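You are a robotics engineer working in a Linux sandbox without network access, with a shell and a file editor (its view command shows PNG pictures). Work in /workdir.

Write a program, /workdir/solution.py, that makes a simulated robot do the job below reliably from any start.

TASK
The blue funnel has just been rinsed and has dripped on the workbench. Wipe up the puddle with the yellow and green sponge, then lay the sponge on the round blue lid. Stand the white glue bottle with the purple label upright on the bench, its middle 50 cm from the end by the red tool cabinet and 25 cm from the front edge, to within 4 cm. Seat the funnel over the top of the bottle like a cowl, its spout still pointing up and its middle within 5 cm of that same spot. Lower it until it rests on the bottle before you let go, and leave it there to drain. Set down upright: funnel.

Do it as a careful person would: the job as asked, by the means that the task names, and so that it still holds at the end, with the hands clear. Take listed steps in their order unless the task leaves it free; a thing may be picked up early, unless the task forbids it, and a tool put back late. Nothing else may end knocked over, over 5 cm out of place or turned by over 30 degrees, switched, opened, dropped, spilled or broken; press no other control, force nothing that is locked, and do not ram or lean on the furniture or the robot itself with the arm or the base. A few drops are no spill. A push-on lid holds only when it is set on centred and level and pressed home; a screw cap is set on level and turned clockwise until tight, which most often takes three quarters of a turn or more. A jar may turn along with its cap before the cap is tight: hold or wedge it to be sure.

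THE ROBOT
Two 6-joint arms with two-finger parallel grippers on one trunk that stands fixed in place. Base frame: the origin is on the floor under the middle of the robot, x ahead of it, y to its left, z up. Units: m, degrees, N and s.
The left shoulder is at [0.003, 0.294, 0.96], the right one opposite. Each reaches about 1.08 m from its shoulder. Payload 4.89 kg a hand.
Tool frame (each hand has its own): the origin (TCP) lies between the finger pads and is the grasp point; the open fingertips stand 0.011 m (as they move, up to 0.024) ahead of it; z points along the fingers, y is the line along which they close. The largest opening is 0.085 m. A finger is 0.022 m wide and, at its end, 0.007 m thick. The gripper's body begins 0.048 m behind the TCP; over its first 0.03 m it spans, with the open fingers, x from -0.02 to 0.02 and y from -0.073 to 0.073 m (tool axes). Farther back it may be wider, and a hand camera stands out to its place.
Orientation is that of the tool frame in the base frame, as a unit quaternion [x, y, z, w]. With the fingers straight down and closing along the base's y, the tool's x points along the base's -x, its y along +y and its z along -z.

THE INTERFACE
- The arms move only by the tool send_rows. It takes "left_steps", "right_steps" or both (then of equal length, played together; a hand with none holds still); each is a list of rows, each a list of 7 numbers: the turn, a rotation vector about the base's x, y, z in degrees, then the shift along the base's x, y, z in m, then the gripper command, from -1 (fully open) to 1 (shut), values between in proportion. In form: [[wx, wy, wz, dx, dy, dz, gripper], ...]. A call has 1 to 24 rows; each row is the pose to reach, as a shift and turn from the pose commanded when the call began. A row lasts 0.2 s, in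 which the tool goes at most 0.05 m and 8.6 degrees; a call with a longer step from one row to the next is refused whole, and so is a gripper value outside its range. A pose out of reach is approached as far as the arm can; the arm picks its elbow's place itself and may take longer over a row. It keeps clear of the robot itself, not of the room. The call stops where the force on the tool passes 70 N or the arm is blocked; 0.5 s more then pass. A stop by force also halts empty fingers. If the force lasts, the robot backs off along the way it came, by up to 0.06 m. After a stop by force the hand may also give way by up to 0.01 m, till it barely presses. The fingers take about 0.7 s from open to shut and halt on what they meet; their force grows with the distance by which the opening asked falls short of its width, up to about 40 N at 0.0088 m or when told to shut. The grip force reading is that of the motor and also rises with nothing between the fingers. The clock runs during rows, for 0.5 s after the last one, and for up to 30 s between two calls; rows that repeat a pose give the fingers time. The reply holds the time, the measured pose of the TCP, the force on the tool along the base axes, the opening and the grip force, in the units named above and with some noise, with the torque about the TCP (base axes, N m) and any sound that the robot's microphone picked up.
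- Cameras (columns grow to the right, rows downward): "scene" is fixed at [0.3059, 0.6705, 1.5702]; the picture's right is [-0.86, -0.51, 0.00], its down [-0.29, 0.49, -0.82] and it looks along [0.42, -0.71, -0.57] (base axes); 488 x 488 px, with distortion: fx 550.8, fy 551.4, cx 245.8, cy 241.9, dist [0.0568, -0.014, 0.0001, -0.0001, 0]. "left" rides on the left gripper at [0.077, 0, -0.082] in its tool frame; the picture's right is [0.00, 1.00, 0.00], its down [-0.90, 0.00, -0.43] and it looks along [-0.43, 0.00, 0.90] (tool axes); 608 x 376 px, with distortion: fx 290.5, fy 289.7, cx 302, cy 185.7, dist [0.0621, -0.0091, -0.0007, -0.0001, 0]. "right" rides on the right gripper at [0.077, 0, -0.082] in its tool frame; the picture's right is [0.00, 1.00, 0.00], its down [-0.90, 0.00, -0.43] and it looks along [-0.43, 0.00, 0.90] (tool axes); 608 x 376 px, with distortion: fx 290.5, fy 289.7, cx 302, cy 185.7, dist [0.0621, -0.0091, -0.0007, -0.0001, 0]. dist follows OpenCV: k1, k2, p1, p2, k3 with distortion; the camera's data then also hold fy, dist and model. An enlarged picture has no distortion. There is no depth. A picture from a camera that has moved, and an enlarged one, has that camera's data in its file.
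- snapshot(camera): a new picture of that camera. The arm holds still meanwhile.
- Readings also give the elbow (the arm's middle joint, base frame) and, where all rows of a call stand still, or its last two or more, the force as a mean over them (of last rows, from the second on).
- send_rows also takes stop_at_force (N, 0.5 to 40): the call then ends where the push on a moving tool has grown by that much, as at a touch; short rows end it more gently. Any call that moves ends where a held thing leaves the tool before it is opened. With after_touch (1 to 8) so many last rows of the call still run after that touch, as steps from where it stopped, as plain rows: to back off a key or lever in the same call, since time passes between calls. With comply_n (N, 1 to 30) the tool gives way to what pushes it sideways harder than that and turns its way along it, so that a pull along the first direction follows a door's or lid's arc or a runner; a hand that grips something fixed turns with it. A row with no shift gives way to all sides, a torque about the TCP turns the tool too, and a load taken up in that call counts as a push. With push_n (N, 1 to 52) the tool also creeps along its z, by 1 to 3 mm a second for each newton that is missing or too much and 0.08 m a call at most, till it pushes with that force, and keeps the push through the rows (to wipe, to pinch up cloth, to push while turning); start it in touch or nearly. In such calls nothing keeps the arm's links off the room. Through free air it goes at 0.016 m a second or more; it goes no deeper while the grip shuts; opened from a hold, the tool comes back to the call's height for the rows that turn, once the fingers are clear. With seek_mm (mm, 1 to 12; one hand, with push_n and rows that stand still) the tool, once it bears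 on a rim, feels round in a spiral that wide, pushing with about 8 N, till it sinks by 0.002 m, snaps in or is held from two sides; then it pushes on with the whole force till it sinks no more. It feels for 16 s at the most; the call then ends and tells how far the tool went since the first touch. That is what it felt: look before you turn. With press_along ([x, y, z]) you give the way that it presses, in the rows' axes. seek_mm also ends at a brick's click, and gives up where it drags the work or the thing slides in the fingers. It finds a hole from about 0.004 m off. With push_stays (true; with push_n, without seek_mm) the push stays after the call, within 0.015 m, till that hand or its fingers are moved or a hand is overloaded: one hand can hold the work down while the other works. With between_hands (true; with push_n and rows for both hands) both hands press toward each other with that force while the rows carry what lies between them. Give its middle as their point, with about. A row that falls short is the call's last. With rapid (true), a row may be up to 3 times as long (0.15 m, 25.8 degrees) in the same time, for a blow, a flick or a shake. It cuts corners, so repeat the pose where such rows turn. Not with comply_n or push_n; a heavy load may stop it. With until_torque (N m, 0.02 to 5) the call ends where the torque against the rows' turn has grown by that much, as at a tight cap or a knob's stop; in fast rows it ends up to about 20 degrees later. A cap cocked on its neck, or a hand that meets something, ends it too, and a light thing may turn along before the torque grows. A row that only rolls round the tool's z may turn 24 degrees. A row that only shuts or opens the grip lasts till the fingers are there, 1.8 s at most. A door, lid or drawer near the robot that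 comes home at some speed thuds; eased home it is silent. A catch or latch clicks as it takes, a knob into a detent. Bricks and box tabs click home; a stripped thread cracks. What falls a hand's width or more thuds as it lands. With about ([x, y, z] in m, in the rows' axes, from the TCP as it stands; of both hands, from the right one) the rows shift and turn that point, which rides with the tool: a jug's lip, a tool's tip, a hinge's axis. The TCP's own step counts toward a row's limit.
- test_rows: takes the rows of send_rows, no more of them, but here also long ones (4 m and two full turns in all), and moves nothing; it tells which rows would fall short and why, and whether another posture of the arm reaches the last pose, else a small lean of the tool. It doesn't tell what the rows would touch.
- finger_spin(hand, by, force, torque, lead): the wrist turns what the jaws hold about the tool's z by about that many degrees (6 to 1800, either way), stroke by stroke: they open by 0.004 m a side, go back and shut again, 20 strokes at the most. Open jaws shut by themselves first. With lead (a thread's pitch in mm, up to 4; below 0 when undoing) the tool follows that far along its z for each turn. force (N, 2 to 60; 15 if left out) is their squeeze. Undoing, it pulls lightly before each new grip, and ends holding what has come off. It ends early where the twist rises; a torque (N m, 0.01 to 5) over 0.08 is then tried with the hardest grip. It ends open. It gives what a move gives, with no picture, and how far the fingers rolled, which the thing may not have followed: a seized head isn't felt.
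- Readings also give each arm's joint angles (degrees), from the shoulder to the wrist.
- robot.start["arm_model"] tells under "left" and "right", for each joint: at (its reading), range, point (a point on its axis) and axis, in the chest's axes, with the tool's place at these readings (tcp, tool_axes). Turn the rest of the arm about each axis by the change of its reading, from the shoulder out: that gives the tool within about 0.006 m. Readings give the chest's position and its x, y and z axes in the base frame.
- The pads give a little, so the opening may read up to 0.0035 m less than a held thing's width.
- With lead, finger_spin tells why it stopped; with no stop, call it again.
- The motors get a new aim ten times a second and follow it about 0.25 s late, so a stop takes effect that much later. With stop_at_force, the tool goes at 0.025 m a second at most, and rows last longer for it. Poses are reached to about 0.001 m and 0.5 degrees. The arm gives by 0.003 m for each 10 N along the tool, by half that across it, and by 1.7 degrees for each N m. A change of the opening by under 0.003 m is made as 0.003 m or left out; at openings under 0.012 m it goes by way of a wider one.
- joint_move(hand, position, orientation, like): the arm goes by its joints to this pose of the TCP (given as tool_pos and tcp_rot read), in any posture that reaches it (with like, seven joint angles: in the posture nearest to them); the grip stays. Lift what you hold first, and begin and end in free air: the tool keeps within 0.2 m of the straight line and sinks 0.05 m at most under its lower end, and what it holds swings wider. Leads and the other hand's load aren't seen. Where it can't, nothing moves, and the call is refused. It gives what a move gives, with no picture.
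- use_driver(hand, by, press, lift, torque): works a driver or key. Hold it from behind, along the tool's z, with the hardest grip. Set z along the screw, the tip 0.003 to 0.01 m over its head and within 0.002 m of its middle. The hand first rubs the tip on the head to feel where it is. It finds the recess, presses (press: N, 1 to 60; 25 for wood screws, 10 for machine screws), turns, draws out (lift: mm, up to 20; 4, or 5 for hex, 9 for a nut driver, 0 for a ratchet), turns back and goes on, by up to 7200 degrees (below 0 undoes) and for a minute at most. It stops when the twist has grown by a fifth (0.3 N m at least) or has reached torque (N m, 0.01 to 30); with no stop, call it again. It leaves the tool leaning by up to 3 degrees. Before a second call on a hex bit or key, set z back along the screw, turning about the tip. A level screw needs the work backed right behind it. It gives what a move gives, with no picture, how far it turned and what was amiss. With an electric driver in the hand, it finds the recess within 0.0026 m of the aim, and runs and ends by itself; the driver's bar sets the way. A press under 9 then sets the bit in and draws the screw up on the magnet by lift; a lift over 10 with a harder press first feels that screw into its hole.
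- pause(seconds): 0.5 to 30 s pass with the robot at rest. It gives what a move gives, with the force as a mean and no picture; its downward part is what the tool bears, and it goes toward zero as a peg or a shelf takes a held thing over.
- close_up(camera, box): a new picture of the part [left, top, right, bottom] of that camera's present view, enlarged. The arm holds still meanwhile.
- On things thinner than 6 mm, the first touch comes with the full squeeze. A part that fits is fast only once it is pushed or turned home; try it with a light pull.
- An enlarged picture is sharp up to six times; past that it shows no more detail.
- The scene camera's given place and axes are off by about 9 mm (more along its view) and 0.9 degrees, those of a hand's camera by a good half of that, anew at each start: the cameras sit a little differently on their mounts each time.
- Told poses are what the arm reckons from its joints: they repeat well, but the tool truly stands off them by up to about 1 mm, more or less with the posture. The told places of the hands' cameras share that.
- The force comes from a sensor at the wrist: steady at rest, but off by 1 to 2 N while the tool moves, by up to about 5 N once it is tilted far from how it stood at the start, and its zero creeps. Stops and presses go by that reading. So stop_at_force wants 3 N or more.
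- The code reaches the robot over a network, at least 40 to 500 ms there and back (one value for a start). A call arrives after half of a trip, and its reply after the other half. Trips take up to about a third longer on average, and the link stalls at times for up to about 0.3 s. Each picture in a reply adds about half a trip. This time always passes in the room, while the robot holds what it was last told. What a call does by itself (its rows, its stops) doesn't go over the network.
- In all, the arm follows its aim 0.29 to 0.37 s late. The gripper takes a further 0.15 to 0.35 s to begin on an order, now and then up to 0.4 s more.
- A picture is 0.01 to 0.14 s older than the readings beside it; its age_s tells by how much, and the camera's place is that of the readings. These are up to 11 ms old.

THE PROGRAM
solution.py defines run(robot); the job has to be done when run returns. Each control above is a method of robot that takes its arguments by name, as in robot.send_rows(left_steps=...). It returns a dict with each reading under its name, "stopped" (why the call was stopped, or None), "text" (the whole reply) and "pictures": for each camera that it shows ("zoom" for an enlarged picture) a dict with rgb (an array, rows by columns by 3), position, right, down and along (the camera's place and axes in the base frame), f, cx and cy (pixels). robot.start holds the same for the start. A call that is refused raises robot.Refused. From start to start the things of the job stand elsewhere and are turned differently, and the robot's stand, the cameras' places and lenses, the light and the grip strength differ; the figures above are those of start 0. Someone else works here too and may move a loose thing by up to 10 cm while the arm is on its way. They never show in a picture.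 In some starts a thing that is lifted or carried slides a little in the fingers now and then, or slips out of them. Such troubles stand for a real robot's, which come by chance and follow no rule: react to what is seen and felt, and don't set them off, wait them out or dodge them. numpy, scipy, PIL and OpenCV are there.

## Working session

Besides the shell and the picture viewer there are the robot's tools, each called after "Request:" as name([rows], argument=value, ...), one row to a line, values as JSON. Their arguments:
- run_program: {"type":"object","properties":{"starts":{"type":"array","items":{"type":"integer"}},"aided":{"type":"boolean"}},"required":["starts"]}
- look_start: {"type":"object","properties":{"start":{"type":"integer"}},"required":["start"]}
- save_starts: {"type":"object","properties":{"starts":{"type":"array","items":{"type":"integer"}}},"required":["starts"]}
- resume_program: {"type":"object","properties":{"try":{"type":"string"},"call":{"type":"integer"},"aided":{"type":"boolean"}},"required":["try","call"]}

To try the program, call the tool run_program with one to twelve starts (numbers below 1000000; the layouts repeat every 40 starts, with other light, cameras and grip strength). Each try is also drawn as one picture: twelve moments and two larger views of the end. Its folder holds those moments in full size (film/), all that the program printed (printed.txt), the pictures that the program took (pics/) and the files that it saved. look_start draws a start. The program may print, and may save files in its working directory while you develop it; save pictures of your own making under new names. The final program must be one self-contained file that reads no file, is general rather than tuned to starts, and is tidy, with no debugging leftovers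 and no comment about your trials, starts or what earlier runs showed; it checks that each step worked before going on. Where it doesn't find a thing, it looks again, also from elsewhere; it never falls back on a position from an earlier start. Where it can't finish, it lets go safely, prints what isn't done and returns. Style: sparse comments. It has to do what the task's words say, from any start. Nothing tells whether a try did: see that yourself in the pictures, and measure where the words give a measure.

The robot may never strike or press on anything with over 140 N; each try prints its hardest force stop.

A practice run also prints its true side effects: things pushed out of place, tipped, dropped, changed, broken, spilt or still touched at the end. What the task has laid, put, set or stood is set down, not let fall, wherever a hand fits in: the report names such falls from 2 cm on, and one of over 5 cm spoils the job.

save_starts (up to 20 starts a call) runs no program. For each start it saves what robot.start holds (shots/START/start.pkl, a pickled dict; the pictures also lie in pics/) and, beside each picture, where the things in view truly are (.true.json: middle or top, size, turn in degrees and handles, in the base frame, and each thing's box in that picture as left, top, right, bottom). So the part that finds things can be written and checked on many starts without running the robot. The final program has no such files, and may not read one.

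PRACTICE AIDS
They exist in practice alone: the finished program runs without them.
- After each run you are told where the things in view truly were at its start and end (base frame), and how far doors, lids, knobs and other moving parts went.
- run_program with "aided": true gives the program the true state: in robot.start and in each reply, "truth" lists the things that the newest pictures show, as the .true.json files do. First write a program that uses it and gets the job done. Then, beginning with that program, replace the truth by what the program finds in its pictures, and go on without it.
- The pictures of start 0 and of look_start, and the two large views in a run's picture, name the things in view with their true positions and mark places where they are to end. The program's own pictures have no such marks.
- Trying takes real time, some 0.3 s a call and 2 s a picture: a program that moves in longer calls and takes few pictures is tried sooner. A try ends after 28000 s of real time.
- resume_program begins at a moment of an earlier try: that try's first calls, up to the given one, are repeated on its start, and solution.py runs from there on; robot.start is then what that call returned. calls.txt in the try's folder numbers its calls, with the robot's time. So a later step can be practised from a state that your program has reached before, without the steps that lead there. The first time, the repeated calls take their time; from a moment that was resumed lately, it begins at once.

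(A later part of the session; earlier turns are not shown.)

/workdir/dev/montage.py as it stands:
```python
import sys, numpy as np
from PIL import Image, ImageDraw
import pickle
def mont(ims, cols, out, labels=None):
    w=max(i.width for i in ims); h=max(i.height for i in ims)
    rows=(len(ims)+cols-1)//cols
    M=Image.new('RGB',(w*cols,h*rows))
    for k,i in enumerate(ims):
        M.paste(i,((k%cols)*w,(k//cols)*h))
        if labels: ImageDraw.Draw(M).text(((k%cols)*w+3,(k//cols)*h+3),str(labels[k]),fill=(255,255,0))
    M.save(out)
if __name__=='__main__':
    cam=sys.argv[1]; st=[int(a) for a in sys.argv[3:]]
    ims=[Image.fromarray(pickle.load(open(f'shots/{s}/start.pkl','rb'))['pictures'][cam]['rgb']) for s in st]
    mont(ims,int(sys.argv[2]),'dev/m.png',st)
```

```bash
cd /workdir && cat src/e_bench.py src/f_arm.py
```

```text
# ---------------------------------------------------------------- the bench top

CELL = 0.002
GRID = np.stack(np.meshgrid(np.arange(0.25, 1.15, CELL), np.arange(-0.9, 0.9, CELL), indexing="ij"), axis=-1)
STRIDE = 5  # cells to a step of a route


def cell_of(points):
    cells = np.round((np.asarray(points)[..., :2] - GRID[0, 0]) / CELL).astype(int)
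    return tuple(np.moveaxis(np.clip(cells, 0, np.array(GRID.shape[:2]) - 1), -1, 0))


def depth_within(mask):
    """Distance of each cell from the mask's border, negative outside it."""
    inner, outer = (cv2.distanceTransform(m.astype(np.uint8), cv2.DIST_L2, 5) for m in (mask, ~mask))
    return np.clip(inner - outer, -1000, 1000) * CELL


def local_mean(values, mask, cells):
    weight = mask.astype(np.float32)
    return cv2.GaussianBlur(values * weight, (0, 0), cells) / (cv2.GaussianBlur(weight, (0, 0), cells) + 1e-6)


class Plan:
    """A picture laid flat on the bench top, in colour ratios that do not depend on the light's strength."""

    def __init__(self, view, wood_near, things):
        points = np.dstack([GRID, np.full(GRID.shape[:2], wood_near[2])])
        pixels = view.project(points)
        clear = view.valid * ~view.silhouette([thing.body for thing in things])
        self.camera = view.place
        self.seen = (sample(clear, pixels) > 0.99) & (view.depth(points) > 0.05)
        self.red = sample(view.mask("red"), pixels) > 0.5
        r, g, b = np.moveaxis(np.log(cv2.GaussianBlur(sample(view.rgb, pixels), (0, 0), 1.0) + 0.01), 2, 0)
        self.redness, self.light, warmth = r - g, g, r - b
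        likely = self.seen & (self.redness > 0.1) & (self.redness < 0.45) & (g > b) & (apart(GRID, wood_near) < 0.3)
        self.wood = np.zeros(self.seen.shape, np.float32)
        if likely.sum() > 500:
            odd = np.maximum(np.abs(warmth - np.median(warmth[likely])),
                             2 * np.abs(self.redness - np.median(self.redness[likely])))
            self.wood = np.clip((0.33 - odd) / 0.12, 0, 1) * (g > np.median(g[likely]) - 1.1) * self.seen

    def greyness(self, within):
        """How much less red than the wood about it each cell is; NaN where there is no bare wood."""
        dry = bare = within & (depth_within(self.wood > 0.3) > 0.006)
        for _ in range(3):
            grey = local_mean(self.redness, dry, 18) - self.redness
            dry = bare & (depth_within(bare & (grey > 0.022)) < -0.004)
        shade = self.light - local_mean(self.light, dry, 18)
        return np.where(bare, np.where(shade > -0.3, grey, 0), np.nan)


def find_edge(plans, inside, outward):
    """The bench's edge beyond a point on it: unit normal pointing inward, offset, and length seen."""
    best = (None, None, 0.0)
    across, along = np.meshgrid(np.arange(-0.45, 0, CELL), np.arange(-0.4, 0.4, 2 * CELL), indexing="ij")
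    for angle in np.arange(-8, 8.1, 0.5):
        normal = -(yawed(angle) @ outward)[:2]
        cells = cell_of(inside[:2] + across[..., None] * normal + along[..., None] * normal[::-1] * [1, -1])
        offsets = inside[:2] @ normal + across[2:-2, 0]
        for plan in plans:
            wood, other = (ndimage.uniform_filter1d(a[cells], 3, axis=0) for a in (plan.wood, plan.seen - plan.wood))
            length = (wood[4:] * other[:-4]).sum(axis=1) * 2 * CELL
            # From outside the edge a camera would take the bench's side for its top.
            length[offsets > plan.camera[:2] @ normal + 0.02] = 0
            if length.max() > best[2]:
                best = (normal, offsets[length > 0.9 * length.max()].mean(), length.max())
    return best


class Bench:
    """The bench's level, the bottle's spot on it, and where it is bare."""

    def __init__(self, plans, inside, things):
        self.level = inside[2]
        red = sum(plan.red.sum(axis=0) for plan in plans)
        side = np.sign(red @ (GRID[0, :, 1] - inside[1]))
        if red.sum() < 2000:
            raise Setback("the red tool cabinet is not in sight")
        front, end = (find_edge(plans, inside, np.array(way)) for way in ([-1.0, 0, 0], [0, side, 0]))
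        if front[2] < 0.25 or end[2] < 0.12:
            raise Setback("the edges of the bench are not in sight")
        self.spot = at_height(np.linalg.solve([front[0], end[0]], [front[1] + FROM_FRONT, end[1] + FROM_END]), self.level)
        self.inset = np.minimum(GRID @ front[0] - front[1], GRID @ end[0] - end[1])
        self.wood = ndimage.binary_opening(np.max([plan.wood for plan in plans], axis=0) > 0.5, np.ones((3, 3)))
        for thing in things:
            self.wood |= apart(GRID, thing.place) < thing.shape.radius() + 0.01

    def holds(self, point):
        return -0.03 < self.inset[cell_of(point)] and point[0] < GRID[-1, 0, 0]

    def wet_patches(self, plans):
        """Cells of each sharply bounded grey patch on the wood, the clearest first."""
        layers = np.array([plan.greyness(self.inset > 0.01) for plan in plans])
        seen = np.isfinite(layers).sum(axis=0) >= 2
        grey = np.zeros(seen.shape)
        grey[seen] = np.nanmedian(layers[:, seen], axis=0)
        labels, count = ndimage.label(ndimage.binary_opening(ndimage.binary_fill_holes(grey > 0.033), np.ones((3, 3))))
        patches = []
        for label in np.flatnonzero(np.bincount(labels.ravel()) >= 20)[1:]:
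            depth = depth_within(labels == label)
            within, around = (depth > 0.003) & (depth < 0.01), (depth < -0.003) & (depth > -0.01)
            if (seen & within).any() and seen[around].mean() > 0.7:
                step = np.median(grey[seen & within]) - np.percentile(grey[seen & around], 70)
                if 0.032 < step < 0.13:
                    patches.append((step * np.sqrt((depth > 0).sum()), GRID[depth > 0]))
        return [cells for _, cells in sorted(patches, key=lambda patch: -patch[0])]

    def hazard(self, radius, obstacles):
        """For a thing of this radius at each step of the grid: how near it is to an edge, clutter or an obstacle."""
        steps = np.s_[::STRIDE, ::STRIDE]
        hazard = 300 * np.maximum(radius + 0.02 - self.inset[steps], 0)
        hazard += 100 * np.maximum(radius + 0.01 - depth_within(self.wood)[steps], 0)
        for thing in obstacles:
            axis = [thing.point(height) for height in np.linspace(0, thing.shape.height, 5 if thing.fallen else 1)]
            distance = np.min([apart(GRID[steps], point) for point in axis], axis=0)
            hazard += 1000 * np.maximum(radius + thing.shape.radius() + 0.02 - distance, 0)
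        return hazard

    def free_place(self, near, radius, obstacles, shoulder):
        places = GRID[::STRIDE, ::STRIDE]
        cost = self.hazard(radius, obstacles) + 3 * apart(places, near) + 30 * np.maximum(apart(places, shoulder) - 0.85, 0)
        return at_height(places.reshape(-1, 2)[cost.argmin()], self.level)

    def route(self, start, goal, radius, obstacles):
        """Points along a smooth way across the bench that keeps to bare wood where it can."""
        cost = 1 + self.hazard(radius, obstacles)
        index = np.arange(cost.size).reshape(cost.shape)
        links = [(index[:, :-1], index[:, 1:], 1), (index[:-1], index[1:], 1),
                 (index[:-1, :-1], index[1:, 1:], 1.414), (index[:-1, 1:], index[1:, :-1], 1.414)]
        tails, heads, lengths = (np.concatenate([np.broadcast_to(link[k], link[0].shape).ravel() for link in links])
                                 for k in range(3))
        graph = sparse.csr_matrix((lengths * (cost.flat[tails] + cost.flat[heads]), (tails, heads)), (cost.size,) * 2)
        first, last = (index[tuple(np.array(cell_of(p)) // STRIDE)] for p in (start, goal))
        following = dijkstra(graph, directed=False, indices=last, return_predecessors=True)[1]
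        nodes = [first]
        while nodes[-1] != last:
            nodes.append(following[nodes[-1]])
        points = GRID[::STRIDE, ::STRIDE].reshape(-1, 2)[nodes]
        return np.vstack([start[:2], ndimage.uniform_filter1d(points, 5, axis=0, mode="nearest")[2:-2], goal[:2]])


# ---------------------------------------------------------------- arms

CAMERA, GAZE = np.array([0.077, 0.0, -0.082]), np.array([-0.43, 0.0, 0.90])
ROW_TIME, ROW_TURN, MOST_ROWS = 0.2, 7.0, 24
JOINTS = [0, 1, 3, 4, 5, 6]
HAND_BALLS = np.array([[0.083, 0, -0.096, 0.033], [0, 0, -0.09, 0.044], [0, 0, -0.14, 0.048],
                       [0, 0, -0.19, 0.05], [0, 0, -0.242, 0.058]])


@dataclass(frozen=True, eq=False)
class Pose:
    place: np.ndarray
    axes: np.ndarray

    def shifted(self, shift):
        return Pose(self.place + shift, self.axes)

    def back(self, distance):
        return self.shifted(-distance * self.axes[:, 2])

    @property
    def azimuth(self):
        return heading(self.axes[:, 1]) - 90


def sweep(poses, step, step_up=0.0):
    """Poses along the straight ways from each pose to the next, at most a step and a row's turn apart."""
    path = []
    for a, b in zip(poses, poses[1:]):
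        shift, twist = b.place - a.place, turn_between(a.axes, b.axes)
        length = np.linalg.norm(shift / [step, step, max(step, step_up) if shift[2] > 0 else step])
        count = int(np.ceil(max(length, np.degrees(np.linalg.norm(twist)) / ROW_TURN, 1)))
        path += [Pose(a.place + k / count * shift, turn(k / count * twist) @ a.axes) for k in range(1, count + 1)]
    return path


def finger_parts(pose, width):
    """Corners of each finger's pad and link."""
    w, tip = width / 2, fingertip(width)
    pad = 0.012, ((w - 0.001, tip + 0.001), (w + 0.008, tip + 0.001), (w + 0.013, tip - 0.04),
                  (w - 0.001, tip - 0.06), (w + 0.013, tip - 0.06))
    link = 0.018, ((w + 0.002, tip - 0.044), (w + 0.022, tip - 0.044), (w + 0.035, -0.068), (w, -0.068))
    return [np.array([(x, side * y, z) for x in (-half, half) for y, z in corners]) @ pose.axes.T + pose.place
            for side in (-1, 1) for half, corners in (pad, link)]


@dataclass(frozen=True)
class Grip:
    height: float  # where on the thing the fingers close
    short: float  # how far short of that point the TCP stays
    opening: float
    least_width: float  # narrower than this, the thing is gone
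    carry_height: float

    @staticmethod
    def of(thing):
        return (FALLEN_GRIPS if thing.fallen else GRIPS)[thing.shape]


GRIPS = {SPONGE: Grip(0.028, 0.0, 0.044, 0.04, 0.04),
         BOTTLE: Grip(0.141, 0.011, 0.018, 0.023, 0.025),
         FUNNEL: Grip(0.098, 0.0, 0.0, 0.011, 0.03)}
FALLEN_GRIPS = {BOTTLE: Grip(0.07, 0.008, 0.034, 0.037, 0.025),
                FUNNEL: Grip(0.092, 0.011, 0.0, 0.011, 0.03)}


def grasp_pose(thing, axes):
    grip = Grip.of(thing)
    return Pose(thing.point(grip.height), axes).back(grip.short)


@dataclass(frozen=True, eq=False)
class Load:
    """How a thing sits in the hand."""

    shape: Shape
    grip: Grip
    foot: np.ndarray  # in the tool frame
    axes: np.ndarray

    @classmethod
    def gripped(cls, thing, pose):
        """Closing fingers draw the thing to their middle and square it to their pads."""
        grip, across = Grip.of(thing), np.array([0.0, 1.0, 0.0])
        up = unit(thing.axes[:, 2] @ pose.axes * (1 - across))
        pinched = (thing.point(grip.height) - pose.place) @ pose.axes * (1 - across)
        return cls(thing.shape, grip, pinched - grip.height * up, np.c_[np.cross(across, up), across, up])

    def seen(self, thing, pose):
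        return replace(self, foot=(thing.place - pose.place) @ pose.axes, axes=pose.axes.T @ thing.axes)

    def at(self, pose):
        return Thing(self.shape, pose.place + pose.axes @ self.foot, pose.axes @ self.axes)

    def standing(self, place, azimuth):
        """The pose of the tool that holds the thing upright with its foot at this place."""
        axes = yawed(azimuth - Pose(place, self.axes.T).azimuth) @ self.axes.T
        return Pose(place - axes @ self.foot, axes)


class Arm:
    """An arm with its gripper and hand camera."""

    def __init__(self, robot, side, readings):
        self.robot, self.side, self.readings = robot, side, readings
        self.mount_error = np.zeros(6)
        self.opening = OPEN
        self.load = None
        model, chest = readings["arm_model"][side], np.array(readings["chest position"])
        self.rest_angles, self.limits = np.radians(model["at"])[JOINTS], np.radians(model["range"])[JOINTS]
        self.pivots = np.array(model["point"])[JOINTS] + chest
        self.hinges = [unit(axis) for axis in np.array(model["axis"])[JOINTS]]
        self.rest = Pose(model["tcp"] + chest, Rotation.from_matrix(np.transpose(model["tool_axes"])).as_matrix())

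    def read(self, name):
        return np.array(self.readings[f"{self.side}_{name}"])

    @property
    def pose(self):
        return Pose(self.read("tool_pos"), Rotation.from_quat(self.read("tcp_rot")).as_matrix())

    @property
    def angles(self):
        return np.radians(self.read("joint angles"))[JOINTS]

    @property
    def held(self):
        return self.load.at(self.pose)

    def fingers(self):
        return finger_parts(self.pose, self.read("grip_width"))

    def outward(self, point):
        return heading(point - self.pivots[0])

    def chain(self, angles):
        """The tool's pose at these joint angles, and a point on each joint's axis with its direction."""
        axes, shift, pivots, hinges = np.eye(3), np.zeros(3), [], []
        for pivot, hinge, angle in zip(self.pivots, self.hinges, angles - self.rest_angles):
            pivots.append(axes @ pivot + shift)
            hinges.append(axes @ hinge)
            axes = axes @ turn(hinge * angle)
            shift = pivots[-1] - axes @ pivot
        return Pose(axes @ self.rest.place + shift, axes @ self.rest.axes), np.array(pivots), np.array(hinges)

    def joints_along(self, path):
        """The joints' places at each pose of a path; None if the arm cannot follow it with some bend to spare."""
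        angles, places = self.angles, []
        for goal in path:
            for _ in range(60):
                pose, pivots, hinges = self.chain(angles)
                error = np.r_[goal.place - pose.place, 0.3 * turn_between(pose.axes, goal.axes)]
                if np.linalg.norm(error) < 5e-4:
                    break
                slopes = np.c_[np.cross(hinges, pose.place - pivots), 0.3 * hinges]
                step = slopes @ np.linalg.solve(slopes.T @ slopes + 1e-4 * np.eye(6), error)
                angles = np.clip(angles + step / max(1, np.abs(step).max() / 0.3), *(self.limits + [0.15, -0.15]).T)
            else:
                return None
            places.append(pivots)
        return places

    def balls(self, pose, pivots):
        """Middles and radii of balls that fill the forearm, wrist and hand."""
        fingers = np.vstack(finger_parts(pose, self.read("grip_width") if self.load else OPEN))
        links = np.vstack([np.linspace(pivots[2], pivots[3], 6), pivots[4]])
        return (np.vstack([fingers, HAND_BALLS[:, :3] @ pose.axes.T + pose.place, links]),
                np.r_[np.zeros(len(fingers)), HAND_BALLS[:, 3], np.full(len(links), 0.06)])

    def distance(self, points):
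        middles, radii = self.balls(*self.chain(self.angles)[:2])
        return (cdist(points, middles) - radii).min(axis=1) - 0.03

    def room(self, poses, obstacles, level, load=None):
        """The least distance of arm and load from the obstacles on a way; negative if the way cannot be gone."""
        path = poses[:1] + sweep(poses, 0.025)
        joints = self.joints_along(path)
        if joints is None:
            return -1.0
        points, radii = map(np.concatenate, zip(*map(self.balls, path, joints)))
        if (points[:, 2] - radii).min() < level + 0.002:
            return -1.0
        if load:
            points = np.vstack([points] + [load.at(pose).body[::2] for pose in path])
            radii = np.pad(radii, (0, len(points) - len(radii)))
        return min((obstacle.distance(points) - radii).min() for obstacle in obstacles)

    def look(self):
        return View(self.robot.snapshot(camera=self.side)["pictures"][self.side], self)

    def send(self, motions, **options):
        command = 1 - 2 * self.opening / OPEN
        rows = [[float(value) for value in (*motion, command)] for motion in motions]
        try:
            reply = self.robot.send_rows(**{f"{self.side}_steps": rows}, **options)
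        except self.robot.Refused as refusal:
            raise Setback(f"a move was refused: {refusal}") from refusal
        self.readings.update(reply)
        self.check_hold()
        return reply["stopped"]

    def check_hold(self):
        if self.load and (self.read("grip_width") < self.load.grip.least_width or self.read("gripper_force") < 2):
            name, self.load = self.load.shape.name, None
            raise Setback(f"the {name} is not in the fingers")

    def follow(self, poses, speed=0.2, rising=0.0, **options):
        """Moves through the poses; tells whether a touch that was watched for ended the move."""
        path = sweep([self.pose, *poses], speed * ROW_TIME, rising * ROW_TIME)
        for first in range(0, len(path), MOST_ROWS):
            start, part = self.pose, path[first:first + MOST_ROWS]
            stopped = self.send([(*np.degrees(turn_between(start.axes, pose.axes)), *(pose.place - start.place))
                                 for pose in part], **options)
            if stopped and "stop_at_force" in options and "force" in stopped:
                return True
            if stopped or np.linalg.norm(self.pose.place - part[-1].place) > 0.015:
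                raise Setback(f"the {self.side} arm fell short: {stopped or 'out of reach'}")
        return False

    def feel(self, goal):
        """Moves gently toward a pose; tells whether something firm was met on the way."""
        last = None
        while self.follow([goal], 0.025, stop_at_force=3):
            if last is not None and np.linalg.norm(self.pose.place - last) < 0.0015:
                return True
            last = self.pose.place
        return False

    def set_opening(self, opening):
        self.opening = opening
        self.send(np.zeros((3, 6)))

    def release(self):
        self.load = None
        self.set_opening(OPEN)
```

```bash
cd /workdir && cat src/g_scene.py src/h_handling.py
```

```text
# ---------------------------------------------------------------- seeing and moving in the scene

LOOKS = (((0.50, 0.40, 1.15), -40, 10), ((0.62, 0.22, 1.15), 40, -10), ((0.50, 0.25, 1.10), 0, 35),
         ((0.72, 0.25, 1.14), 0, -20))  # place, azimuth and lean of the left tool; mirrored for the right
MORE_LOOKS = (((0.60, 0.05, 1.20), 0, 10), ((0.68, 0.50, 1.18), -10, 0), ((0.42, 0.15, 1.15), -20, 15))
PARKED = ((0.45, 0.38, 1.18), 0, 10)
TRAVEL_HEIGHT = 0.28
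FAIR_MATCH, GOOD_MATCH = 0.35, 0.6


def stance(arm, place, azimuth, lean):
    side = np.sign(arm.pivots[0, 1])
    return Pose(np.multiply(place, (1, side, 1)), pointing(side * azimuth, lean))


def best_fit(things):
    return max((thing for thing in things if thing and thing.match > FAIR_MATCH), key=lambda thing: thing.match, default=None)


def roomiest(options, room, enough=0.02):
    """The first option that leaves enough room, or else the one that leaves the most."""
    best, most = None, 0.002
    for option in options:
        found = room(option)
        if found > enough:
            return option
        if found > most:
            best, most = option, found
    if best is None:
        raise NoWay("there is no clear way within reach")
    return best


def shifted_much(a, b):
    yaw_matters = a.shape is SPONGE or a.fallen
    turned = yaw_matters and abs(np.cross(a.axes[:, 1], b.axes[:, 1])[2]) > 0.1
    return turned or apart(a.point(a.shape.eye), b.point(b.shape.eye)) > 0.008


class Things(dict):
    def __missing__(self, shape):
        raise Setback(f"the {shape.name} is not in sight")


class Scene:
    """What is known of the bench and the things on it, and how the arms get about among them."""

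    def __init__(self, robot):
        readings = dict(robot.start)
        self.left, self.right = self.arms = [Arm(robot, side, readings) for side in ("left", "right")]
        self.first_views = [View(readings["pictures"][arm.side], arm) for arm in self.arms]
        self.things = Things()
        self.bench = self.puddle = None

    def others(self, *shapes):
        return [thing for shape, thing in self.things.items() if shape not in shapes]

    def room(self, arm, poses, *ignored, load=None):
        other = self.left if arm is self.right else self.right
        return arm.room(poses, [other, *self.others(*ignored)], self.bench.level, load)

    def above(self, arm, pose):
        rise = max(self.bench.level + TRAVEL_HEIGHT - pose.place[2], 0)
        return pose.shifted(rise * yawed(arm.outward(pose.place)) @ np.array([-0.5, 0, 1]))

    def travel(self, arm, goal):
        if apart(arm.pose.place, goal.place) < 0.15 and self.room(arm, [arm.pose, goal]) > 0.03:
            arm.follow([goal])
        else:
            arm.follow([self.above(arm, arm.pose), self.above(arm, goal), goal])

    def park(self, arm):
        parked = stance(arm, *PARKED)
        if apart(arm.pose.place, parked.place) > 0.01:
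            self.travel(arm, parked)

    def look_round(self, looks):
        views = []
        for arm in (self.right, self.left):
            for look in looks:
                arm.follow([stance(arm, *look)])
                views.append(arm.look())
            arm.follow([stance(arm, *PARKED)])
        return views

    def look_at(self, arm, target, azimuth, leans=(10, 20, 0, 30, 45)):
        def viewpoint(lean):
            axes = pointing(azimuth, lean)
            place = target - axes @ (0.38 * GAZE + CAMERA)
            return Pose(at_height(place, max(place[2], self.bench.level + TRAVEL_HEIGHT)), axes)

        self.travel(arm, roomiest(map(viewpoint, leans), lambda pose: self.room(arm, [pose])))
        return arm.look()

    def first_reading(self, views):
        """Finds the things as they stand at the outset, and with them the cameras' mounts and the bench."""
        lid = best_fit([find_lid(views)])
        if not lid:
            raise Setback("the lid is not in sight")
        found = [lid] + [best_fit([search(shape, views, lid.place[2])]) for shape in (SPONGE, BOTTLE, FUNNEL)]
        found = calibrate([thing for thing in found if thing], views, self.arms)
        self.things = Things({thing.shape: thing for thing in found})
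        plans = [Plan(view, found[0].place, found) for view in views]
        bench = Bench(plans, found[0].place, found)
        patches = [patch for patch in bench.wet_patches(plans) if len(patch) > 150]
        if not patches:
            raise Setback("the puddle is not in sight")
        self.bench, self.puddle = bench, patches[0]

    def locate(self, shape, views):
        """A thing in the best fitting of the ways that it may rest."""
        level, last = self.bench.level, self.things.get(shape)
        fits = [last and fit(last, views, STANDING)]
        fits += [search(shape, views, level + rest) for rest in {SPONGE: (0, LID.height), FUNNEL: (0, SEAT)}.get(shape, (0,))]
        if shape in FALLEN_GRIPS and not any(thing and thing.match > GOOD_MATCH for thing in fits):
            fallen = search(shape, views, level, fallen=True, allowed=lambda thing: self.bench.holds(thing.place))
            fits.append(fallen and fit(fallen, views, AFLOAT))
        best = max(filter(None, fits), key=lambda thing: thing.match, default=None)
        if best and shape is FUNNEL:
            best = fit(best, views, LOOSE)
        return best_fit([best])

    def new_reading(self, views):
        found = {shape: self.locate(shape, views) for shape in (LID, SPONGE, FUNNEL)}
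        funnel = found[FUNNEL]
        if funnel and not funnel.fallen and funnel.place[2] > self.bench.level + SEAT / 2:
            found[BOTTLE] = Thing(BOTTLE, at_height(funnel.point(0.08), self.bench.level), np.eye(3))
        else:
            found[BOTTLE] = self.locate(BOTTLE, views)
        self.things = Things({shape: thing for shape, thing in found.items() if thing})

    def take_stock(self):
        """Looks over the whole bench, and again from elsewhere if something is missing."""
        read = self.new_reading if self.bench else self.first_reading
        views, self.first_views = self.first_views + self.look_round(LOOKS), []
        with suppress(Setback):
            read(views)
            if len(self.things) == 4:
                return
        read(views + self.look_round(MORE_LOOKS))

    def sight(self, shape, views):
        """The thing as it is now, looked for about the place where it was last seen; None if it is not there."""
        last = self.things[shape]
        seen = fit(last, views, STANDING)
        if last.fallen or seen.match > GOOD_MATCH and not shifted_much(seen, last):
            return best_fit([seen])
        return best_fit([seen, search(shape, views, last.place[2], allowed=lambda thing: apart(thing.place, last.place) < 0.2)])

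    def find(self, arm, shape):
        """Looks at a thing, from other sides too if need be."""
        target = self.things[shape].point(shape.eye)
        for swerve in (0, 30, -30):
            seen = self.sight(shape, [self.look_at(arm, target, arm.outward(target) + swerve)])
            if seen:
                self.things[shape] = seen
                return seen
        raise Setback(f"the {shape.name} is not where it was")


# ---------------------------------------------------------------- handling things

STAND_OFF = 0.10
SWERVES = (0, 15, -15, 30, -30, 45, -45, 60, -60, 80, -80)
# Grasps of a fallen thing, as the tool's azimuth from the way that it points and the tool's lean.
RIGHTING = ((0, -45), (0, -35), (0, -55))
FETCHING = {BOTTLE: ((0, 0), (0, 15), (180, 0), (0, 30)), FUNNEL: ((180, 0), (180, 15), (0, -30))}


def upright_grasps(arm, thing):
    """Tool axes for taking a thing, the handiest first."""
    outward = arm.outward(thing.place)
    if thing.shape is not SPONGE:
        return [pointing(outward + swerve, lean) for lean in (45, 30, 15) for swerve in SWERVES]
    along = (heading(thing.axes[:, 0]) - outward + 90) % 180 - 90
    return [yawed(outward) @ turn([0, -np.radians(lean), 0]) @ pointing(azimuth, 0)
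            for lean in (0, 8, 16) for azimuth in (along, along - np.copysign(180, along))]


def fallen_grasp(thing, azimuth, lean):
    return pointing(heading(thing.axes[:, 2]) + azimuth, lean)


class Handling(Scene):
    """Picking up, carrying and setting down, each checked by sight or touch."""

    def approach_room(self, arm, thing, axes):
        pose = grasp_pose(thing, axes)
        return self.room(arm, [self.above(arm, pose.back(STAND_OFF)), pose.back(STAND_OFF), pose], thing.shape)

    def close_in(self, arm, shape, grasps):
        """Brings the open fingers round a thing, look by look; tells whether it was where it was expected."""
        thing = self.things[shape]
        axes = roomiest(grasps(arm, thing), lambda axes: self.approach_room(arm, thing, axes))
        self.travel(arm, grasp_pose(thing, axes).back(STAND_OFF))
        views = []
        for back in (STAND_OFF / 2, 0, 0):
            views.append(arm.look())
            seen = self.sight(shape, views[-1:])
            if not seen or shifted_much(seen, thing):
                arm.follow([grasp_pose(thing, axes).back(STAND_OFF)], 0.1)
                self.things[shape] = seen or self.find(arm, shape)
                return False
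            thing = self.things[shape] = fit(seen, views, UPRIGHT if len(views) > 1 else STANDING, (6, 4, 3))
            if arm.feel(grasp_pose(thing, axes).back(back)):
                raise Setback(f"the hand met something on its way to the {shape.name}")
        return True

    def pick(self, arm, shape, grasps=upright_grasps):
        if not any(self.close_in(arm, shape, grasps) for _ in range(6)):
            raise Setback(f"the {shape.name} does not keep still")
        load = Load.gripped(self.things[shape], arm.pose)
        arm.set_opening(load.grip.opening)
        arm.load = load
        arm.check_hold()

    def measure_load(self, arm, *more_views):
        """Looks how the held thing sits now, for it may have slid in the fingers; tells whether it was made out."""
        views, held = [arm.look(), *more_views], arm.held
        freedom = LOOSE if held.shape is FUNNEL else SLIDING
        seen = best_fit(fit(replace(held, place=held.place - slide * UP), views, freedom) for slide in (0, 0.015, 0.03, 0.045))
        if seen:
            arm.load = arm.load.seen(seen, arm.pose)
        return seen is not None

    def carry_way(self, arm, goal):
        """Places for the held thing's foot on a way to above the goal, low over whatever lies under it."""
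        shape, low = arm.load.shape, arm.load.grip.carry_height
        obstacles = self.others(shape)
        route = self.bench.route(arm.held.place, goal, shape.radius(), [t for t in obstacles if apart(t.place, goal) > 0.03])
        heights = np.full(len(route), self.bench.level + low)
        for thing in obstacles:
            near = apart(route, thing.place) < shape.radius() + thing.shape.radius(low - 0.01) + 0.015
            if thing.fallen:
                near = cdist(route, thing.body[:, :2]).min(axis=1) < shape.radius() + 0.025
            heights[near] = np.maximum(heights[near], thing.body[:, 2].max() + 0.025)
        places = [at_height(point, z) for i, z in enumerate(np.maximum(heights[:-1], heights[1:])) for point in route[i:i + 2]]
        return np.array(places[:1] + [b for a, b in zip(places, places[1:]) if (a != b).any()])

    def carry(self, arm, goal, azimuths=None):
        """Takes the held thing to above the goal, with the hand so turned that it can set it down and draw back."""
        shape, now, places = arm.load.shape, arm.pose.azimuth, self.carry_way(arm, goal)
        gone = np.r_[0, np.cumsum(apart(places[1:], places[:-1]))]
        under = [thing.shape for thing in self.others() if apart(thing.place, goal) < 0.03]

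        def way(azimuth):
            turns = now + ((azimuth - now + 180) % 360 - 180) * gone / max(gone[-1], 0.02)
            return [arm.load.standing(*station) for station in (*zip(places, turns), (places[-1], azimuth))]

        def room(azimuth):
            down = arm.load.standing(goal, azimuth)
            return min(self.room(arm, way(azimuth), shape, load=arm.load),
                       self.room(arm, [down, down.back(STAND_OFF)], shape, *under))

        azimuth = roomiest(azimuths or [arm.outward(goal) + swerve for swerve in SWERVES], room, 0.012)
        high = np.flatnonzero(places[:, 2] > self.bench.level + 0.1)
        if len(high):
            arm.follow(way(azimuth)[:high[0] + 1], 0.06, rising=0.15)
            self.measure_load(arm)
            arm.follow(way(azimuth)[high[0]:], 0.12)
        else:
            arm.follow(way(azimuth), 0.06)

    def lower(self, arm, height):
        """Lowers the held thing till it rests; tells how far its foot then is above this height."""
        if not arm.feel(arm.pose.shifted((height - 0.015 - arm.held.place[2]) * UP)):
            raise Setback(f"the {arm.load.shape.name} met no support")
        return arm.held.place[2] - height

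    def let_go(self, arm, height):
        held = arm.held
        arm.follow([arm.pose.shifted(-0.0007 * UP)])
        arm.release()
        self.things[held.shape] = replace(held, place=at_height(held.place, height))
        arm.follow([arm.pose.back(STAND_OFF)], 0.1)

    def put(self, arm, goal):
        shape = arm.load.shape
        self.carry(arm, goal)
        if self.lower(arm, goal[2]) > 0.01:
            self.measure_load(arm)
            if arm.held.place[2] > goal[2] + 0.012:
                raise Setback(f"something is in the way of the {shape.name}")
        self.let_go(arm, goal[2])
        self.things[shape] = self.sight(shape, [arm.look()]) or self.find(arm, shape)

    def free_place(self, shape, near, radius):
        """A place near a point that is bare, within easy reach and not needed for the job."""
        needed = ([] if shape is BOTTLE else [self.bench.spot]) + ([] if self.puddle is None else [self.puddle.mean(axis=0)])
        obstacles = self.others(shape) + [Thing(LID, place, np.eye(3)) for place in needed]
        owner = self.right if shape is SPONGE else self.left
        return self.bench.free_place(near, radius, obstacles, owner.pivots[0])

    def put_aside(self, arm):
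        self.put(arm, self.free_place(arm.load.shape, arm.held.place, arm.load.shape.radius()))

    def righting_ways(self, arm, load, pose):
        raised = Pose(at_height(pose.place, self.bench.level + 0.14), pose.axes)
        for swerve in SWERVES:
            axes = load.standing(pose.place, arm.outward(pose.place) + swerve).axes
            yield [pose, raised, Pose(raised.place, axes), Pose(raised.place - 0.04 * UP, axes)]

    def righting_room(self, arm, thing, axes):
        pose, room = grasp_pose(thing, axes), self.approach_room(arm, thing, axes)
        load = Load.gripped(thing, pose)
        return room if room < 0 else min(room, max(self.room(arm, way, thing.shape, load=load)
                                                   for way in self.righting_ways(arm, load, pose)))

    def pick_fallen(self, shape, grasps, room):
        thing = self.things[shape]
        arm, grasp = roomiest([(arm, grasp) for grasp in grasps for arm in self.arms],
                              lambda option: room(option[0], thing, fallen_grasp(thing, *option[1])))
        self.pick(arm, shape, lambda _, seen: [fallen_grasp(seen, *grasp)])
        return arm

    def bring_nearer(self, shape):
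        """Lays a fallen thing down again nearer by, pointing across the arm."""
        arm = self.pick_fallen(shape, FETCHING[shape], self.approach_room)
        start, height = arm.pose, self.things[shape].place[2]
        place = at_height(self.free_place(shape, start.place - [0.15, 0, 0], 0.09), start.place[2])
        ways = ([start.shifted(rise * UP), Pose(place + rise * UP, yawed(angle) @ start.axes)]
                for rise in (0.05, 0.17) for angle in (90, -90, 60, -60))
        arm.follow(roomiest(ways, lambda way: self.room(arm, way, shape, load=arm.load)), 0.06)
        self.lower(arm, height)
        self.let_go(arm, height)
        self.find(arm, shape)
        self.park(arm)

    def stand_up(self, shape):
        if shape not in self.things or not self.things[shape].fallen:
            return
        try:
            arm = self.pick_fallen(shape, RIGHTING, self.righting_room)
        except NoWay:
            self.bring_nearer(shape)
            arm = self.pick_fallen(shape, RIGHTING, self.righting_room)
        ways = self.righting_ways(arm, arm.load, arm.pose)
        arm.follow(roomiest(ways, lambda way: self.room(arm, way, shape, load=arm.load))[1:3], 0.08)
        self.put_aside(arm)
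        self.park(arm)

    def free_hands(self):
        """Sets down whatever is held and takes both hands clear."""
        for arm in sorted(self.arms, key=lambda arm: arm.load is not None):
            for _ in range(2):
                with suppress(Setback):
                    if arm.load and not arm.held.fallen:
                        self.put_aside(arm)
            with suppress(Setback):
                if arm.load:
                    self.lower(arm, self.bench.level)
            with suppress(Setback):
                if arm.opening < OPEN:
                    arm.release()
                if self.bench:
                    if arm.pose.place[2] < self.bench.level + TRAVEL_HEIGHT - 0.01:
                        arm.follow([arm.pose.back(0.04)], 0.1)
                    self.park(arm)
```

```bash
cd /workdir && cat src/i_job.py dev/hooks.py dev/build.py dev/rep.py dev/events.py
```

```text
# ---------------------------------------------------------------- the job

ATTEMPTS = 12


class Job(Handling):
    def __init__(self, robot):
        super().__init__(robot)
        self.lowered = False  # whether the funnel was lowered onto the bottle, not dropped there

    def wiped(self):
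        return self.bench is not None and self.puddle is None

    def sponge_laid(self):
        sponge, lid = self.things.get(SPONGE), self.things.get(LID)
        return sponge and lid and apart(sponge.place, lid.place) < 0.02

    def bottle_stood(self):
        bottle = self.things.get(BOTTLE)
        return self.bench and bottle and bottle.tilt < 10 and apart(bottle.place, self.bench.spot) < 0.025

    def funnel_seated(self):
        funnel = self.things.get(FUNNEL)
        return (self.lowered and funnel and -0.01 < funnel.place[2] - self.bench.level - SEAT < 0.02
                and funnel.tilt < 12 and apart(funnel.point(0.06), self.bench.spot) < 0.035)

    def undone(self):
        checks = {"wiping up the puddle": self.wiped, "laying the sponge on the lid": self.sponge_laid,
                  "standing the bottle on its spot": self.bottle_stood, "seating the funnel": self.funnel_seated}
        return [step for step, done in checks.items() if not done()]

    def move_funnel_from(self, place, distance):
        if FUNNEL in self.things and apart(self.things[FUNNEL].place, place) < distance:
            self.stand_up(FUNNEL)
        if FUNNEL in self.things and apart(self.things[FUNNEL].place, place) < distance:
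            self.lowered = False
            self.pick(self.left, FUNNEL)
            self.put_aside(self.left)
            self.park(self.left)

    def strokes(self, arm, azimuth):
        """Poses that take the sponge twice round over the whole puddle, broadside on."""
        axes = yawed(azimuth)[:2, :2]
        low, high = (extreme(self.puddle @ axes, axis=0) for extreme in (np.min, np.max))
        span = max(high[0] - low[0] - 0.06, 0.02)
        lanes = (low[0] + high[0]) / 2 + np.linspace(-span / 2, span / 2, 2 + 2 * int(span / 0.07))
        ends = (low[1] - 0.008, high[1] + 0.008)
        corners = [axes @ (lane, end) for i, lane in enumerate(lanes) for end in ends[::(-1) ** i]]
        return [arm.load.standing(at_height(corner, self.bench.level), azimuth) for corner in corners * 2]

    def wipe(self):
        arm, middle = self.right, at_height(self.puddle.mean(axis=0), self.bench.level)
        self.move_funnel_from(middle, 0.12)
        self.pick(arm, SPONGE)
        for _ in range(4):
            azimuth = roomiest([arm.outward(middle) + swerve for swerve in SWERVES],
                               lambda azimuth: self.room(arm, self.strokes(arm, azimuth), SPONGE, load=arm.load))
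            strokes = self.strokes(arm, azimuth)
            self.carry(arm, arm.load.at(strokes[0]).place, [azimuth])
            rise = self.lower(arm, self.bench.level)
            arm.follow([pose.shifted(rise * UP) for pose in strokes], 0.06, push_n=6, press_along=[0, 0, -1])
            self.carry(arm, self.things[LID].point(LID.height))
            views = [self.look_at(self.left, middle, self.left.outward(middle) + swerve) for swerve in (-25, 5, 35)]
            plans = [Plan(view, middle, [arm.held, *self.others(SPONGE)]) for view in views]
            wet = [patch for patch in self.bench.wet_patches(plans) if apart(patch, middle).min() < 0.08]
            self.puddle = np.vstack(wet) if wet else None
            self.things[LID] = self.sight(LID, views) or self.things[LID]
            self.park(self.left)
            if not wet:
                return
        raise Setback("the bench is still wet")

    def lay_sponge(self):
        if not self.right.load:
            self.pick(self.right, SPONGE)
        self.put(self.right, self.things[LID].point(LID.height))
        self.park(self.right)
        if not self.sponge_laid():
            raise Setback("the sponge is not on the middle of the lid")

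    def stand_bottle(self):
        self.move_funnel_from(self.things[BOTTLE].place, 0.05)
        self.stand_up(BOTTLE)
        self.move_funnel_from(self.bench.spot, 0.115)
        self.pick(self.left, BOTTLE)
        self.put(self.left, self.bench.spot)
        if not self.bottle_stood():
            raise Setback("the bottle is not on its spot")

    def centre_funnel(self):
        """Holds the funnel over the bottle and measures it there with both cameras."""
        self.carry(self.left, self.things[BOTTLE].point(SEAT))
        side_view = self.right.look()
        self.measure_load(self.left, side_view)
        side_view.hide(self.left.held.parts)
        bottle = self.sight(BOTTLE, [side_view])
        if not bottle or apart(bottle.place, self.things[BOTTLE].place) > 0.012:
            raise Setback("the bottle is not under the funnel")

    def seat_funnel(self):
        self.lowered = False
        self.stand_up(FUNNEL)
        arm, target = self.left, self.things[BOTTLE].point(0.17)
        azimuth = arm.outward(target)
        views = [self.look_at(arm, target, azimuth, (45, 35, 25))]
        self.park(arm)
        views.append(self.look_at(self.right, target, azimuth + 90, (45, 35, 25)))
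        if apart(self.things[FUNNEL].place, target) > 0.05:
            self.things[BOTTLE] = fit(self.sight(BOTTLE, views) or self.things[BOTTLE], views, UPRIGHT, (6, 4, 3))
            if self.things[BOTTLE].match < FAIR_MATCH or not self.bottle_stood():
                raise Setback("the bottle is not on its spot")
        self.pick(arm, FUNNEL)
        rise = np.inf
        # Off centre, the bottle's nozzle catches on the mouth of the spout: then try a little to each side.
        for nudge in [np.zeros(3)] + [yawed(azimuth + way) @ [0.004, 0, 0] for way in (0, 180, 60, 240, 120, 300)]:
            if rise > 0.02:
                self.centre_funnel()
            seat = self.things[BOTTLE].point(SEAT) + nudge
            over = arm.load.standing(seat + 0.03 * UP, arm.pose.azimuth)
            top = max(arm.pose.place[2], over.place[2])
            arm.follow([Pose(at_height(pose.place, top), pose.axes) for pose in (arm.pose, over)] + [over], 0.05)
            rise = self.lower(arm, seat[2])
            if rise < 0.007:
                break
        if rise > 0.02:
            raise Setback("the funnel does not go down over the bottle")
        self.let_go(arm, seat[2])
        self.lowered = True

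    def work(self):
        if not self.wiped():
            self.wipe()
        if self.right.load or not self.sponge_laid():
            self.lay_sponge()
        if not self.bottle_stood():
            self.stand_bottle()
        if not self.funnel_seated():
            self.seat_funnel()


def run(robot):
    job = Job(robot)
    setbacks = []
    for attempt in range(ATTEMPTS, -1, -1):
        try:
            job.take_stock()
            if not job.undone():
                print("Done: the puddle is wiped up, the sponge is on the lid and the funnel sits on the bottle.")
                return
            if attempt:
                job.work()
        except Setback as setback:
            print(f"Setback: {setback}.")
            setbacks.append(str(setback))
        job.free_hands()
        if len(setbacks) > 1 and setbacks[-1] == setbacks[-2] and "not in sight" in setbacks[-1]:
            break
    print("Not done:", "; ".join(job.undone()) or "the last check")


# ==== DEV HOOKS
import pickle as _pk, time as _time, traceback as _tb
_run = run
class _Spy:
    def __init__(s, robot):
        s.r = robot; s.start = robot.start; s.Refused = robot.Refused; s.n = 0; s.out = open('trace.txt', 'w'); s.log = []; s.T = {}
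        s.note('start', robot.start, {})
    def say(s, *a): print(*a, file=s.out, flush=True)
    def note(s, name, rep, kw):
        for t in rep.get('truth') or []: s.T[t['name']] = t
        s.log.append((name, s.n, dict(rep), {k: v for k, v in kw.items() if 'steps' not in k}))
        if name == 'send_rows':
            h = 'left' if 'left_steps' in kw else 'right'
            tr = ' '.join('%s%s%s' % (n[0].upper(), np.round(np.array(s.T[n]['centre']) * 1000).astype(int).tolist(), s.T[n].get('tilt', '')) for n in ('sponge', 'glue bottle', 'funnel') if n in s.T).replace(', ', ',')
            snd = [l for l in rep['text'].split('\n') if 'heard' in l]
            s.say('%3d %6.1f' % (s.n, rep['clock']), h[0], len(kw[h + '_steps']), np.round(np.array(rep[h + '_tool_pos']) * 1000, 1).tolist(), 'F', rep[h + '_contact_force'], 'w', rep[h + '_grip_width'], rep[h + '_gripper_force'], '|', tr, (rep['stopped'] or '')[:90], *snd)
        elif name == 'snapshot': s.say('%3d' % s.n, 'snap', kw['camera'])
    def __getattr__(s, name):
        def call(**kw):
            rep = getattr(s.r, name)(**kw); s.n += 1; s.note(name, rep, kw); return rep
        return call
def _desc(t):
    return 'None' if t is None else '%s %s tilt %.1f m %.2f' % (t.shape.name, np.round(t.place * 1000, 1).tolist(), t.tilt, t.match)
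def run(robot):
    spy = _Spy(robot); jobs = []
    def wrap(cls, name, after=None):
        f = getattr(cls, name)
        def g(self, *a, **k):
            if isinstance(self, Job) and not jobs: jobs.append(self)
            if not after: spy.say('   >', name, *[getattr(x, 'name', None) or getattr(x, 'side', None) or (np.round(x, 3) if isinstance(x, np.ndarray) and x.size < 4 else '') for x in a])
            try: r = f(self, *a, **k)
            except Setback as e:
                if not getattr(e, 'told', 0): spy.say('   ! SETBACK in', name, ':', e); e.told = 1
                raise
            if after: spy.say('   =', name, after(self, r))
            return r
        setattr(cls, name, g)
    for n in ('take_stock', 'wipe', 'lay_sponge', 'stand_bottle', 'seat_funnel', 'pick', 'carry', 'put_aside', 'free_hands', 'find', 'let_go', 'stand_up', 'bring_nearer', 'close_in'):
        if hasattr(Job, n): wrap(Job, n)
    wrap(Job, 'sight', lambda j, r: _desc(r))
    wrap(Job, 'lower', lambda j, r: '%.1f mm' % (r * 1000))
    for n in ('first_reading', 'new_reading'): wrap(Job, n, lambda j, r: '; '.join(_desc(t) for t in j.things.values()) + ' spot %s' % np.round(j.bench.spot, 4))
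    wrap(Job, 'measure_load', lambda j, r: '%s %s' % (r, [_desc(a.held) for a in j.arms if a.load]))
    wrap(Bench, 'wet_patches', lambda j, r: [(np.round(p.mean(0), 3).tolist(), len(p)) for p in r])
    if 'MISCHIEF' in globals(): MISCHIEF(spy)
    try: _run(spy)
    except Exception:
        spy.say(_tb.format_exc()); print(_tb.format_exc()[-900:])
    j = jobs[0]
    _pk.dump(dict(log=spy.log, mount={a.side: a.mount_error for a in j.arms}, level=j.bench and j.bench.level, spot=j.bench and j.bench.spot, puddle=j.puddle), open('log.pkl', 'wb'))
import sys,glob
s=''.join(open(f).read() for f in sorted(glob.glob('/workdir/src/*.py')))
if 'dev' in sys.argv: s+=open('/workdir/dev/hooks.py').read()
for a in sys.argv[2:]: s+=open('/workdir/dev/'+a).read()
open('/workdir/solution.py','w').write(s)
compile(s,'solution.py','exec'); print(len(s.split('\n')),'lines')
import sys,glob,time,pickle; sys.path.insert(0,'/workdir/dev')
for f in sorted(glob.glob('/workdir/src/*.py')): exec(compile(open(f).read(),f,'exec'))
from montage import mont; from PIL import Image
np.set_printoptions(precision=1,suppress=True,linewidth=200)
def dirs(p): return sorted(glob.glob(f'/workdir/runs/{p}_start*'),key=lambda s:int(s.split('start')[1]))
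def replay(d,only=None):
    L=pickle.load(open(d+'/log.pkl','rb')); rd=dict(L['log'][0][2]); arms={h:Arm(None,h,rd) for h in('left','right')}
    for h in arms: arms[h].mount_error=L['mount'][h].copy()
    V={}; T={}
    for name,n,rep,kw in L['log']:
        rd.update({k:v for k,v in rep.items() if k!='pictures'})
        for t in rep.get('truth') or []: T[t['name']]=t
        for h,p in (rep.get('pictures') or {}).items():
            if h in arms and (only is None or n in only):
                v=View(p,arms[h]); v.T=dict(T); v.pose=arms[h].pose; v.n=n; v.width=float(arms[h].read('grip_width')); V[n if n else h]=v
    return V,arms,L
def true(T,shape):
    t=T[shape.name]; c=np.array(t['centre'],float)
    if shape is SPONGE:
        C=np.array(t['corners'])[:,:2]; e=max((C[1]-C[0],C[2]-C[1]),key=np.linalg.norm)
        return Thing(shape,c-[0,0,0.016],yawed(heading(e)))
    if shape is FUNNEL:
        a=np.radians(t['yaw']); return Thing(shape,c-[0.01*np.cos(a),0.01*np.sin(a),0.0622],np.eye(3))
    return Thing(shape,at_height(c,0.8) if shape is LID or abs(c[2]-0.887)<0.0015 else c-[0,0,0.0873],np.eye(3))
def draw(v,things,cols=((0,255,0),(255,0,0),(255,255,0))):
    im=(v.rgb*255).clip(0,255).astype(np.uint8).copy(); im[v.valid==0]=im[v.valid==0]//2+np.uint8([70,0,0])
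    for t,c in zip(things,itertools.cycle(cols)):
        if t is None: continue
        p,n=outline(v,t)
        for u in v.project(p): cv2.circle(im,(int(round(u[0])),int(round(u[1]))),0,c,-1)
    return Image.fromarray(im)
import sys,glob,re,pickle,numpy as np
for d in [d for p in sys.argv[1:] for d in sorted(glob.glob(f'/workdir/runs/{p}_start*'),key=lambda s:int(s.split('start')[1]))]:
    L=open(d+'/trace.txt').read().split('\n'); ev=[]; prev=None; low=[]; ms=[]
    for i,l in enumerate(L):
        if '! SETBACK' in l: ev.append('L%d:%s'%(i+1,l.split(':',1)[1].strip()))
        if '> close_in' in l and '> pick' not in L[i-1]: ev.append('L%d:re-aim %s'%(i+1,l.split()[3]))
        if '> find' in l or '> bring' in l or '> put_aside' in l: ev.append('L%d:%s'%(i+1,l.split()[1]))
        if '= lower' in l: low.append(l.split()[2])
        if '= sight' in l: ms.append(float(l.split()[-1]) if 'None' not in l else 0)
        if '= wet' in l and l.count('([')!=(0 if prev else 1): ev.append('L%d:%s'%(i+1,l[17:120]))
        if '= wet' in l: prev=1
        if 'thud' in l or 'Traceback' in l: ev.append('L%d:%s'%(i+1,'thud' if 'thud' in l else 'CRASH'))
    print(d.split('/')[-1],'lower',' '.join(low),'| least match %.2f'%min(ms or [0]),'|','; '.join(ev))
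```

```bash
cd /workdir && cat dev/t2.py; cat dev/ed.py; cat dev/tr.sh; nproc; ls runs/010_start11; ls shots | head -50; head -30 runs/010_start11/trace.txt | cut -c1-260
```

```text
exec(open('/workdir/dev/off.py').read())
np.set_printoptions(precision=1,suppress=True,linewidth=200)
G=[]
for d in dirs('006'):
    V,T,_=load(d); t0=time.time(); arms=[FakeArm('left'),FakeArm('right')]; tr=truth(T)
    vs=[mk(p,a) for a in arms for p in V[a.side]]
    lid=find_lid(vs[4:]); z=lid.place[2]
    th=[lid]+[search(s,vs,z,allowed=lambda t:apart(t.place,lid.place)>0.04) for s in(SPONGE,BOTTLE,FUNNEL)]
    e0=np.concatenate([(t.place[:2]-tr[t.shape.name])*1000 for t in th]); m0=[round(t.match,2) for t in th]
    th=calibrate(th,vs,arms)
    e1=np.concatenate([(t.place[:2]-tr[t.shape.name])*1000 for t in th])
    print(d[-2:],'z %.1f -> %.1f'%((z-0.8)*1000,(th[0].place[2]-0.8)*1000),e1,np.array([match(t,vs) for t in th])*10,'t%.1f'%(time.time()-t0))
    gp=[]
    for t in th:
        g=[(a/np.linalg.norm(b,axis=1)*1000,a) for a,b,c in (edge_gaps(v,t,3) for v in vs)]
        gp+=[np.median(np.concatenate([x[0] for x in g]))]
    G.append(np.r_[gp,(th[0].place[2]-0.8)*1000,e1])
print(np.mean(G,0),np.std(G,0),sep='\n')
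from montage import mont; from PIL import Image
ims=[]
for t in th:
    for v in (vs[7],vs[8]) if t.shape in(LID,SPONGE) else (vs[2],vs[3]):
        u=v.project(t.point(t.shape.eye+(0.03 if t.shape is FUNNEL else 0))).astype(int); r=55 if t.shape is not BOTTLE else 28
        im=cv2.resize(cv2.getRectSubPix((v.rgb*255).astype(np.uint8),(2*r+1,2*r+1),(float(u[0]),float(u[1]))),(400,400),interpolation=cv2.INTER_CUBIC)
        for q in (v.project(outline(v,t)[0])-u)*400/(2*r+1)+199.5: cv2.circle(im,(int(round(q[0])),int(round(q[1]))),1,(255,0,0),-1)
        ims.append(Image.fromarray(im))
mont(ims,4,'dev/m.png')
def sub(p,*pairs):
    s=open(p).read()
    for a,b in pairs:
        assert s.count(a)==1,(p,a,s.count(a)); s=s.replace(a,b)
    open(p,'w').write(s)
def between(p,a,b,new):
    s=open(p).read(); i=s.index(a); j=s.index(b,i) if b else len(s); open(p,'w').write(s[:i]+new+s[j:])
#!/bin/bash
# usage: tr.sh dir from to
sed -n "${2:-1},${3:-999}p" $1/trace.txt | sed 's/stopped in row/STOP/; s/the force on the tool changed.*/force/; s/, /,/g' | cut -c1-${4:-170}
2
calls.txt
film
film.png
log.pkl
pics
printed.txt
solution.py
trace.txt
0
1
10
11
12
13
14
15
16
17
18
19
2
3
4
5
6
7
8
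9
   > take_stock
  1    2.0 r 6 [500.1, -400.1, 1150.2] F [-0.3, 0.7, 0.0] w 0.0853 0.0 | S[897,-148,816] G[736,321,887]0 F[795,174,862]0 
  2 snap right
  3    5.5 r 12 [619.9, -219.6, 1149.6] F [-0.4, -0.5, -0.1] w 0.0853 0.1 | S[897,-148,816] G[736,321,887]0 F[795,174,862]0 
  4 snap right
  5    8.3 r 9 [500.3, -250.6, 1100.9] F [0.2, 1.8, -0.8] w 0.0853 0.0 | S[897,-148,816] G[736,321,887]0 F[795,174,862]0 
  6 snap right
  7   10.9 r 8 [719.9, -249.7, 1139.4] F [0.1, -1.5, 0.1] w 0.0853 0.1 | S[897,-148,816] G[736,321,887]0 F[795,174,862]0 
  8 snap right
  9   13.5 r 8 [450.4, -379.9, 1179.5] F [0.2, 0.8, 0.0] w 0.0853 0.1 | S[897,-148,816] G[736,321,887]0 F[795,174,862]0 
 10   16.0 l 8 [499.8, 400.6, 1149.7] F [0.1, 0.2, -0.4] w 0.0853 0.0 | S[897,-148,816] G[736,321,887]0 F[795,174,862]0 
 11 snap left
 12   19.5 l 12 [620.6, 219.3, 1150.7] F [0.4, 0.8, -0.5] w 0.0853 0.1 | S[897,-148,816] G[736,321,887]0 F[795,174,862]0 
 13 snap left
 14   22.3 l 9 [499.2, 250.2, 1099.8] F [-0.6, 1.4, -0.6] w 0.0853 0.0 | S[897,-148,816] G[736,321,887]0 F[795,174,862]0 
 15 snap left
 16   24.9 l 8 [720.6, 249.4, 1140.0] F [0.7, -0.8, 0.5] w 0.0853 0.1 | S[897,-148,816] G[736,321,887]0 F[795,174,862]0 
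 17 snap left
 18   27.6 l 8 [449.6, 380.4, 1179.4] F [-0.7, 0.3, 0.4] w 0.0853 0.0 | S[897,-148,816] G[736,321,887]0 F[795,174,862]0 
   = wet_patches [([0.72, -0.146], 1136)]
   = first_reading lid [740.3, -331.0, 801.3] tilt 0.0 m 0.67; sponge [1171.1, -146.8, 801.3] tilt 0.0 m 0.61; glue bottle [736.9, 321.5, 801.3] tilt 0.0 m 0.49; funnel [797.4, 184.5, 801.3] tilt 0.0 m 0.48 spot [ 0.8373 -0.0508  0.8013]
   > wipe
   > pick right sponge
   > close_in right sponge 
   ! SETBACK in close_in : there is no clear way within reach
   > free_hands
   > take_stock
 19   38.2 r 6 [500.0, -399.9, 1149.8] F [0.0, 0.5, 0.1] w 0.0853 0.1 | S[897,-148,816] G[736,321,887]0 F[795,174,862]0 
 20 snap right
 21   41.6 r 12 [620.2, -220.0, 1150.3] F [-0.3, -0.6, -0.1] w 0.0853 0.1 | S[897,-148,816] G[736,321,887]0 F[795,174,862]0 
```

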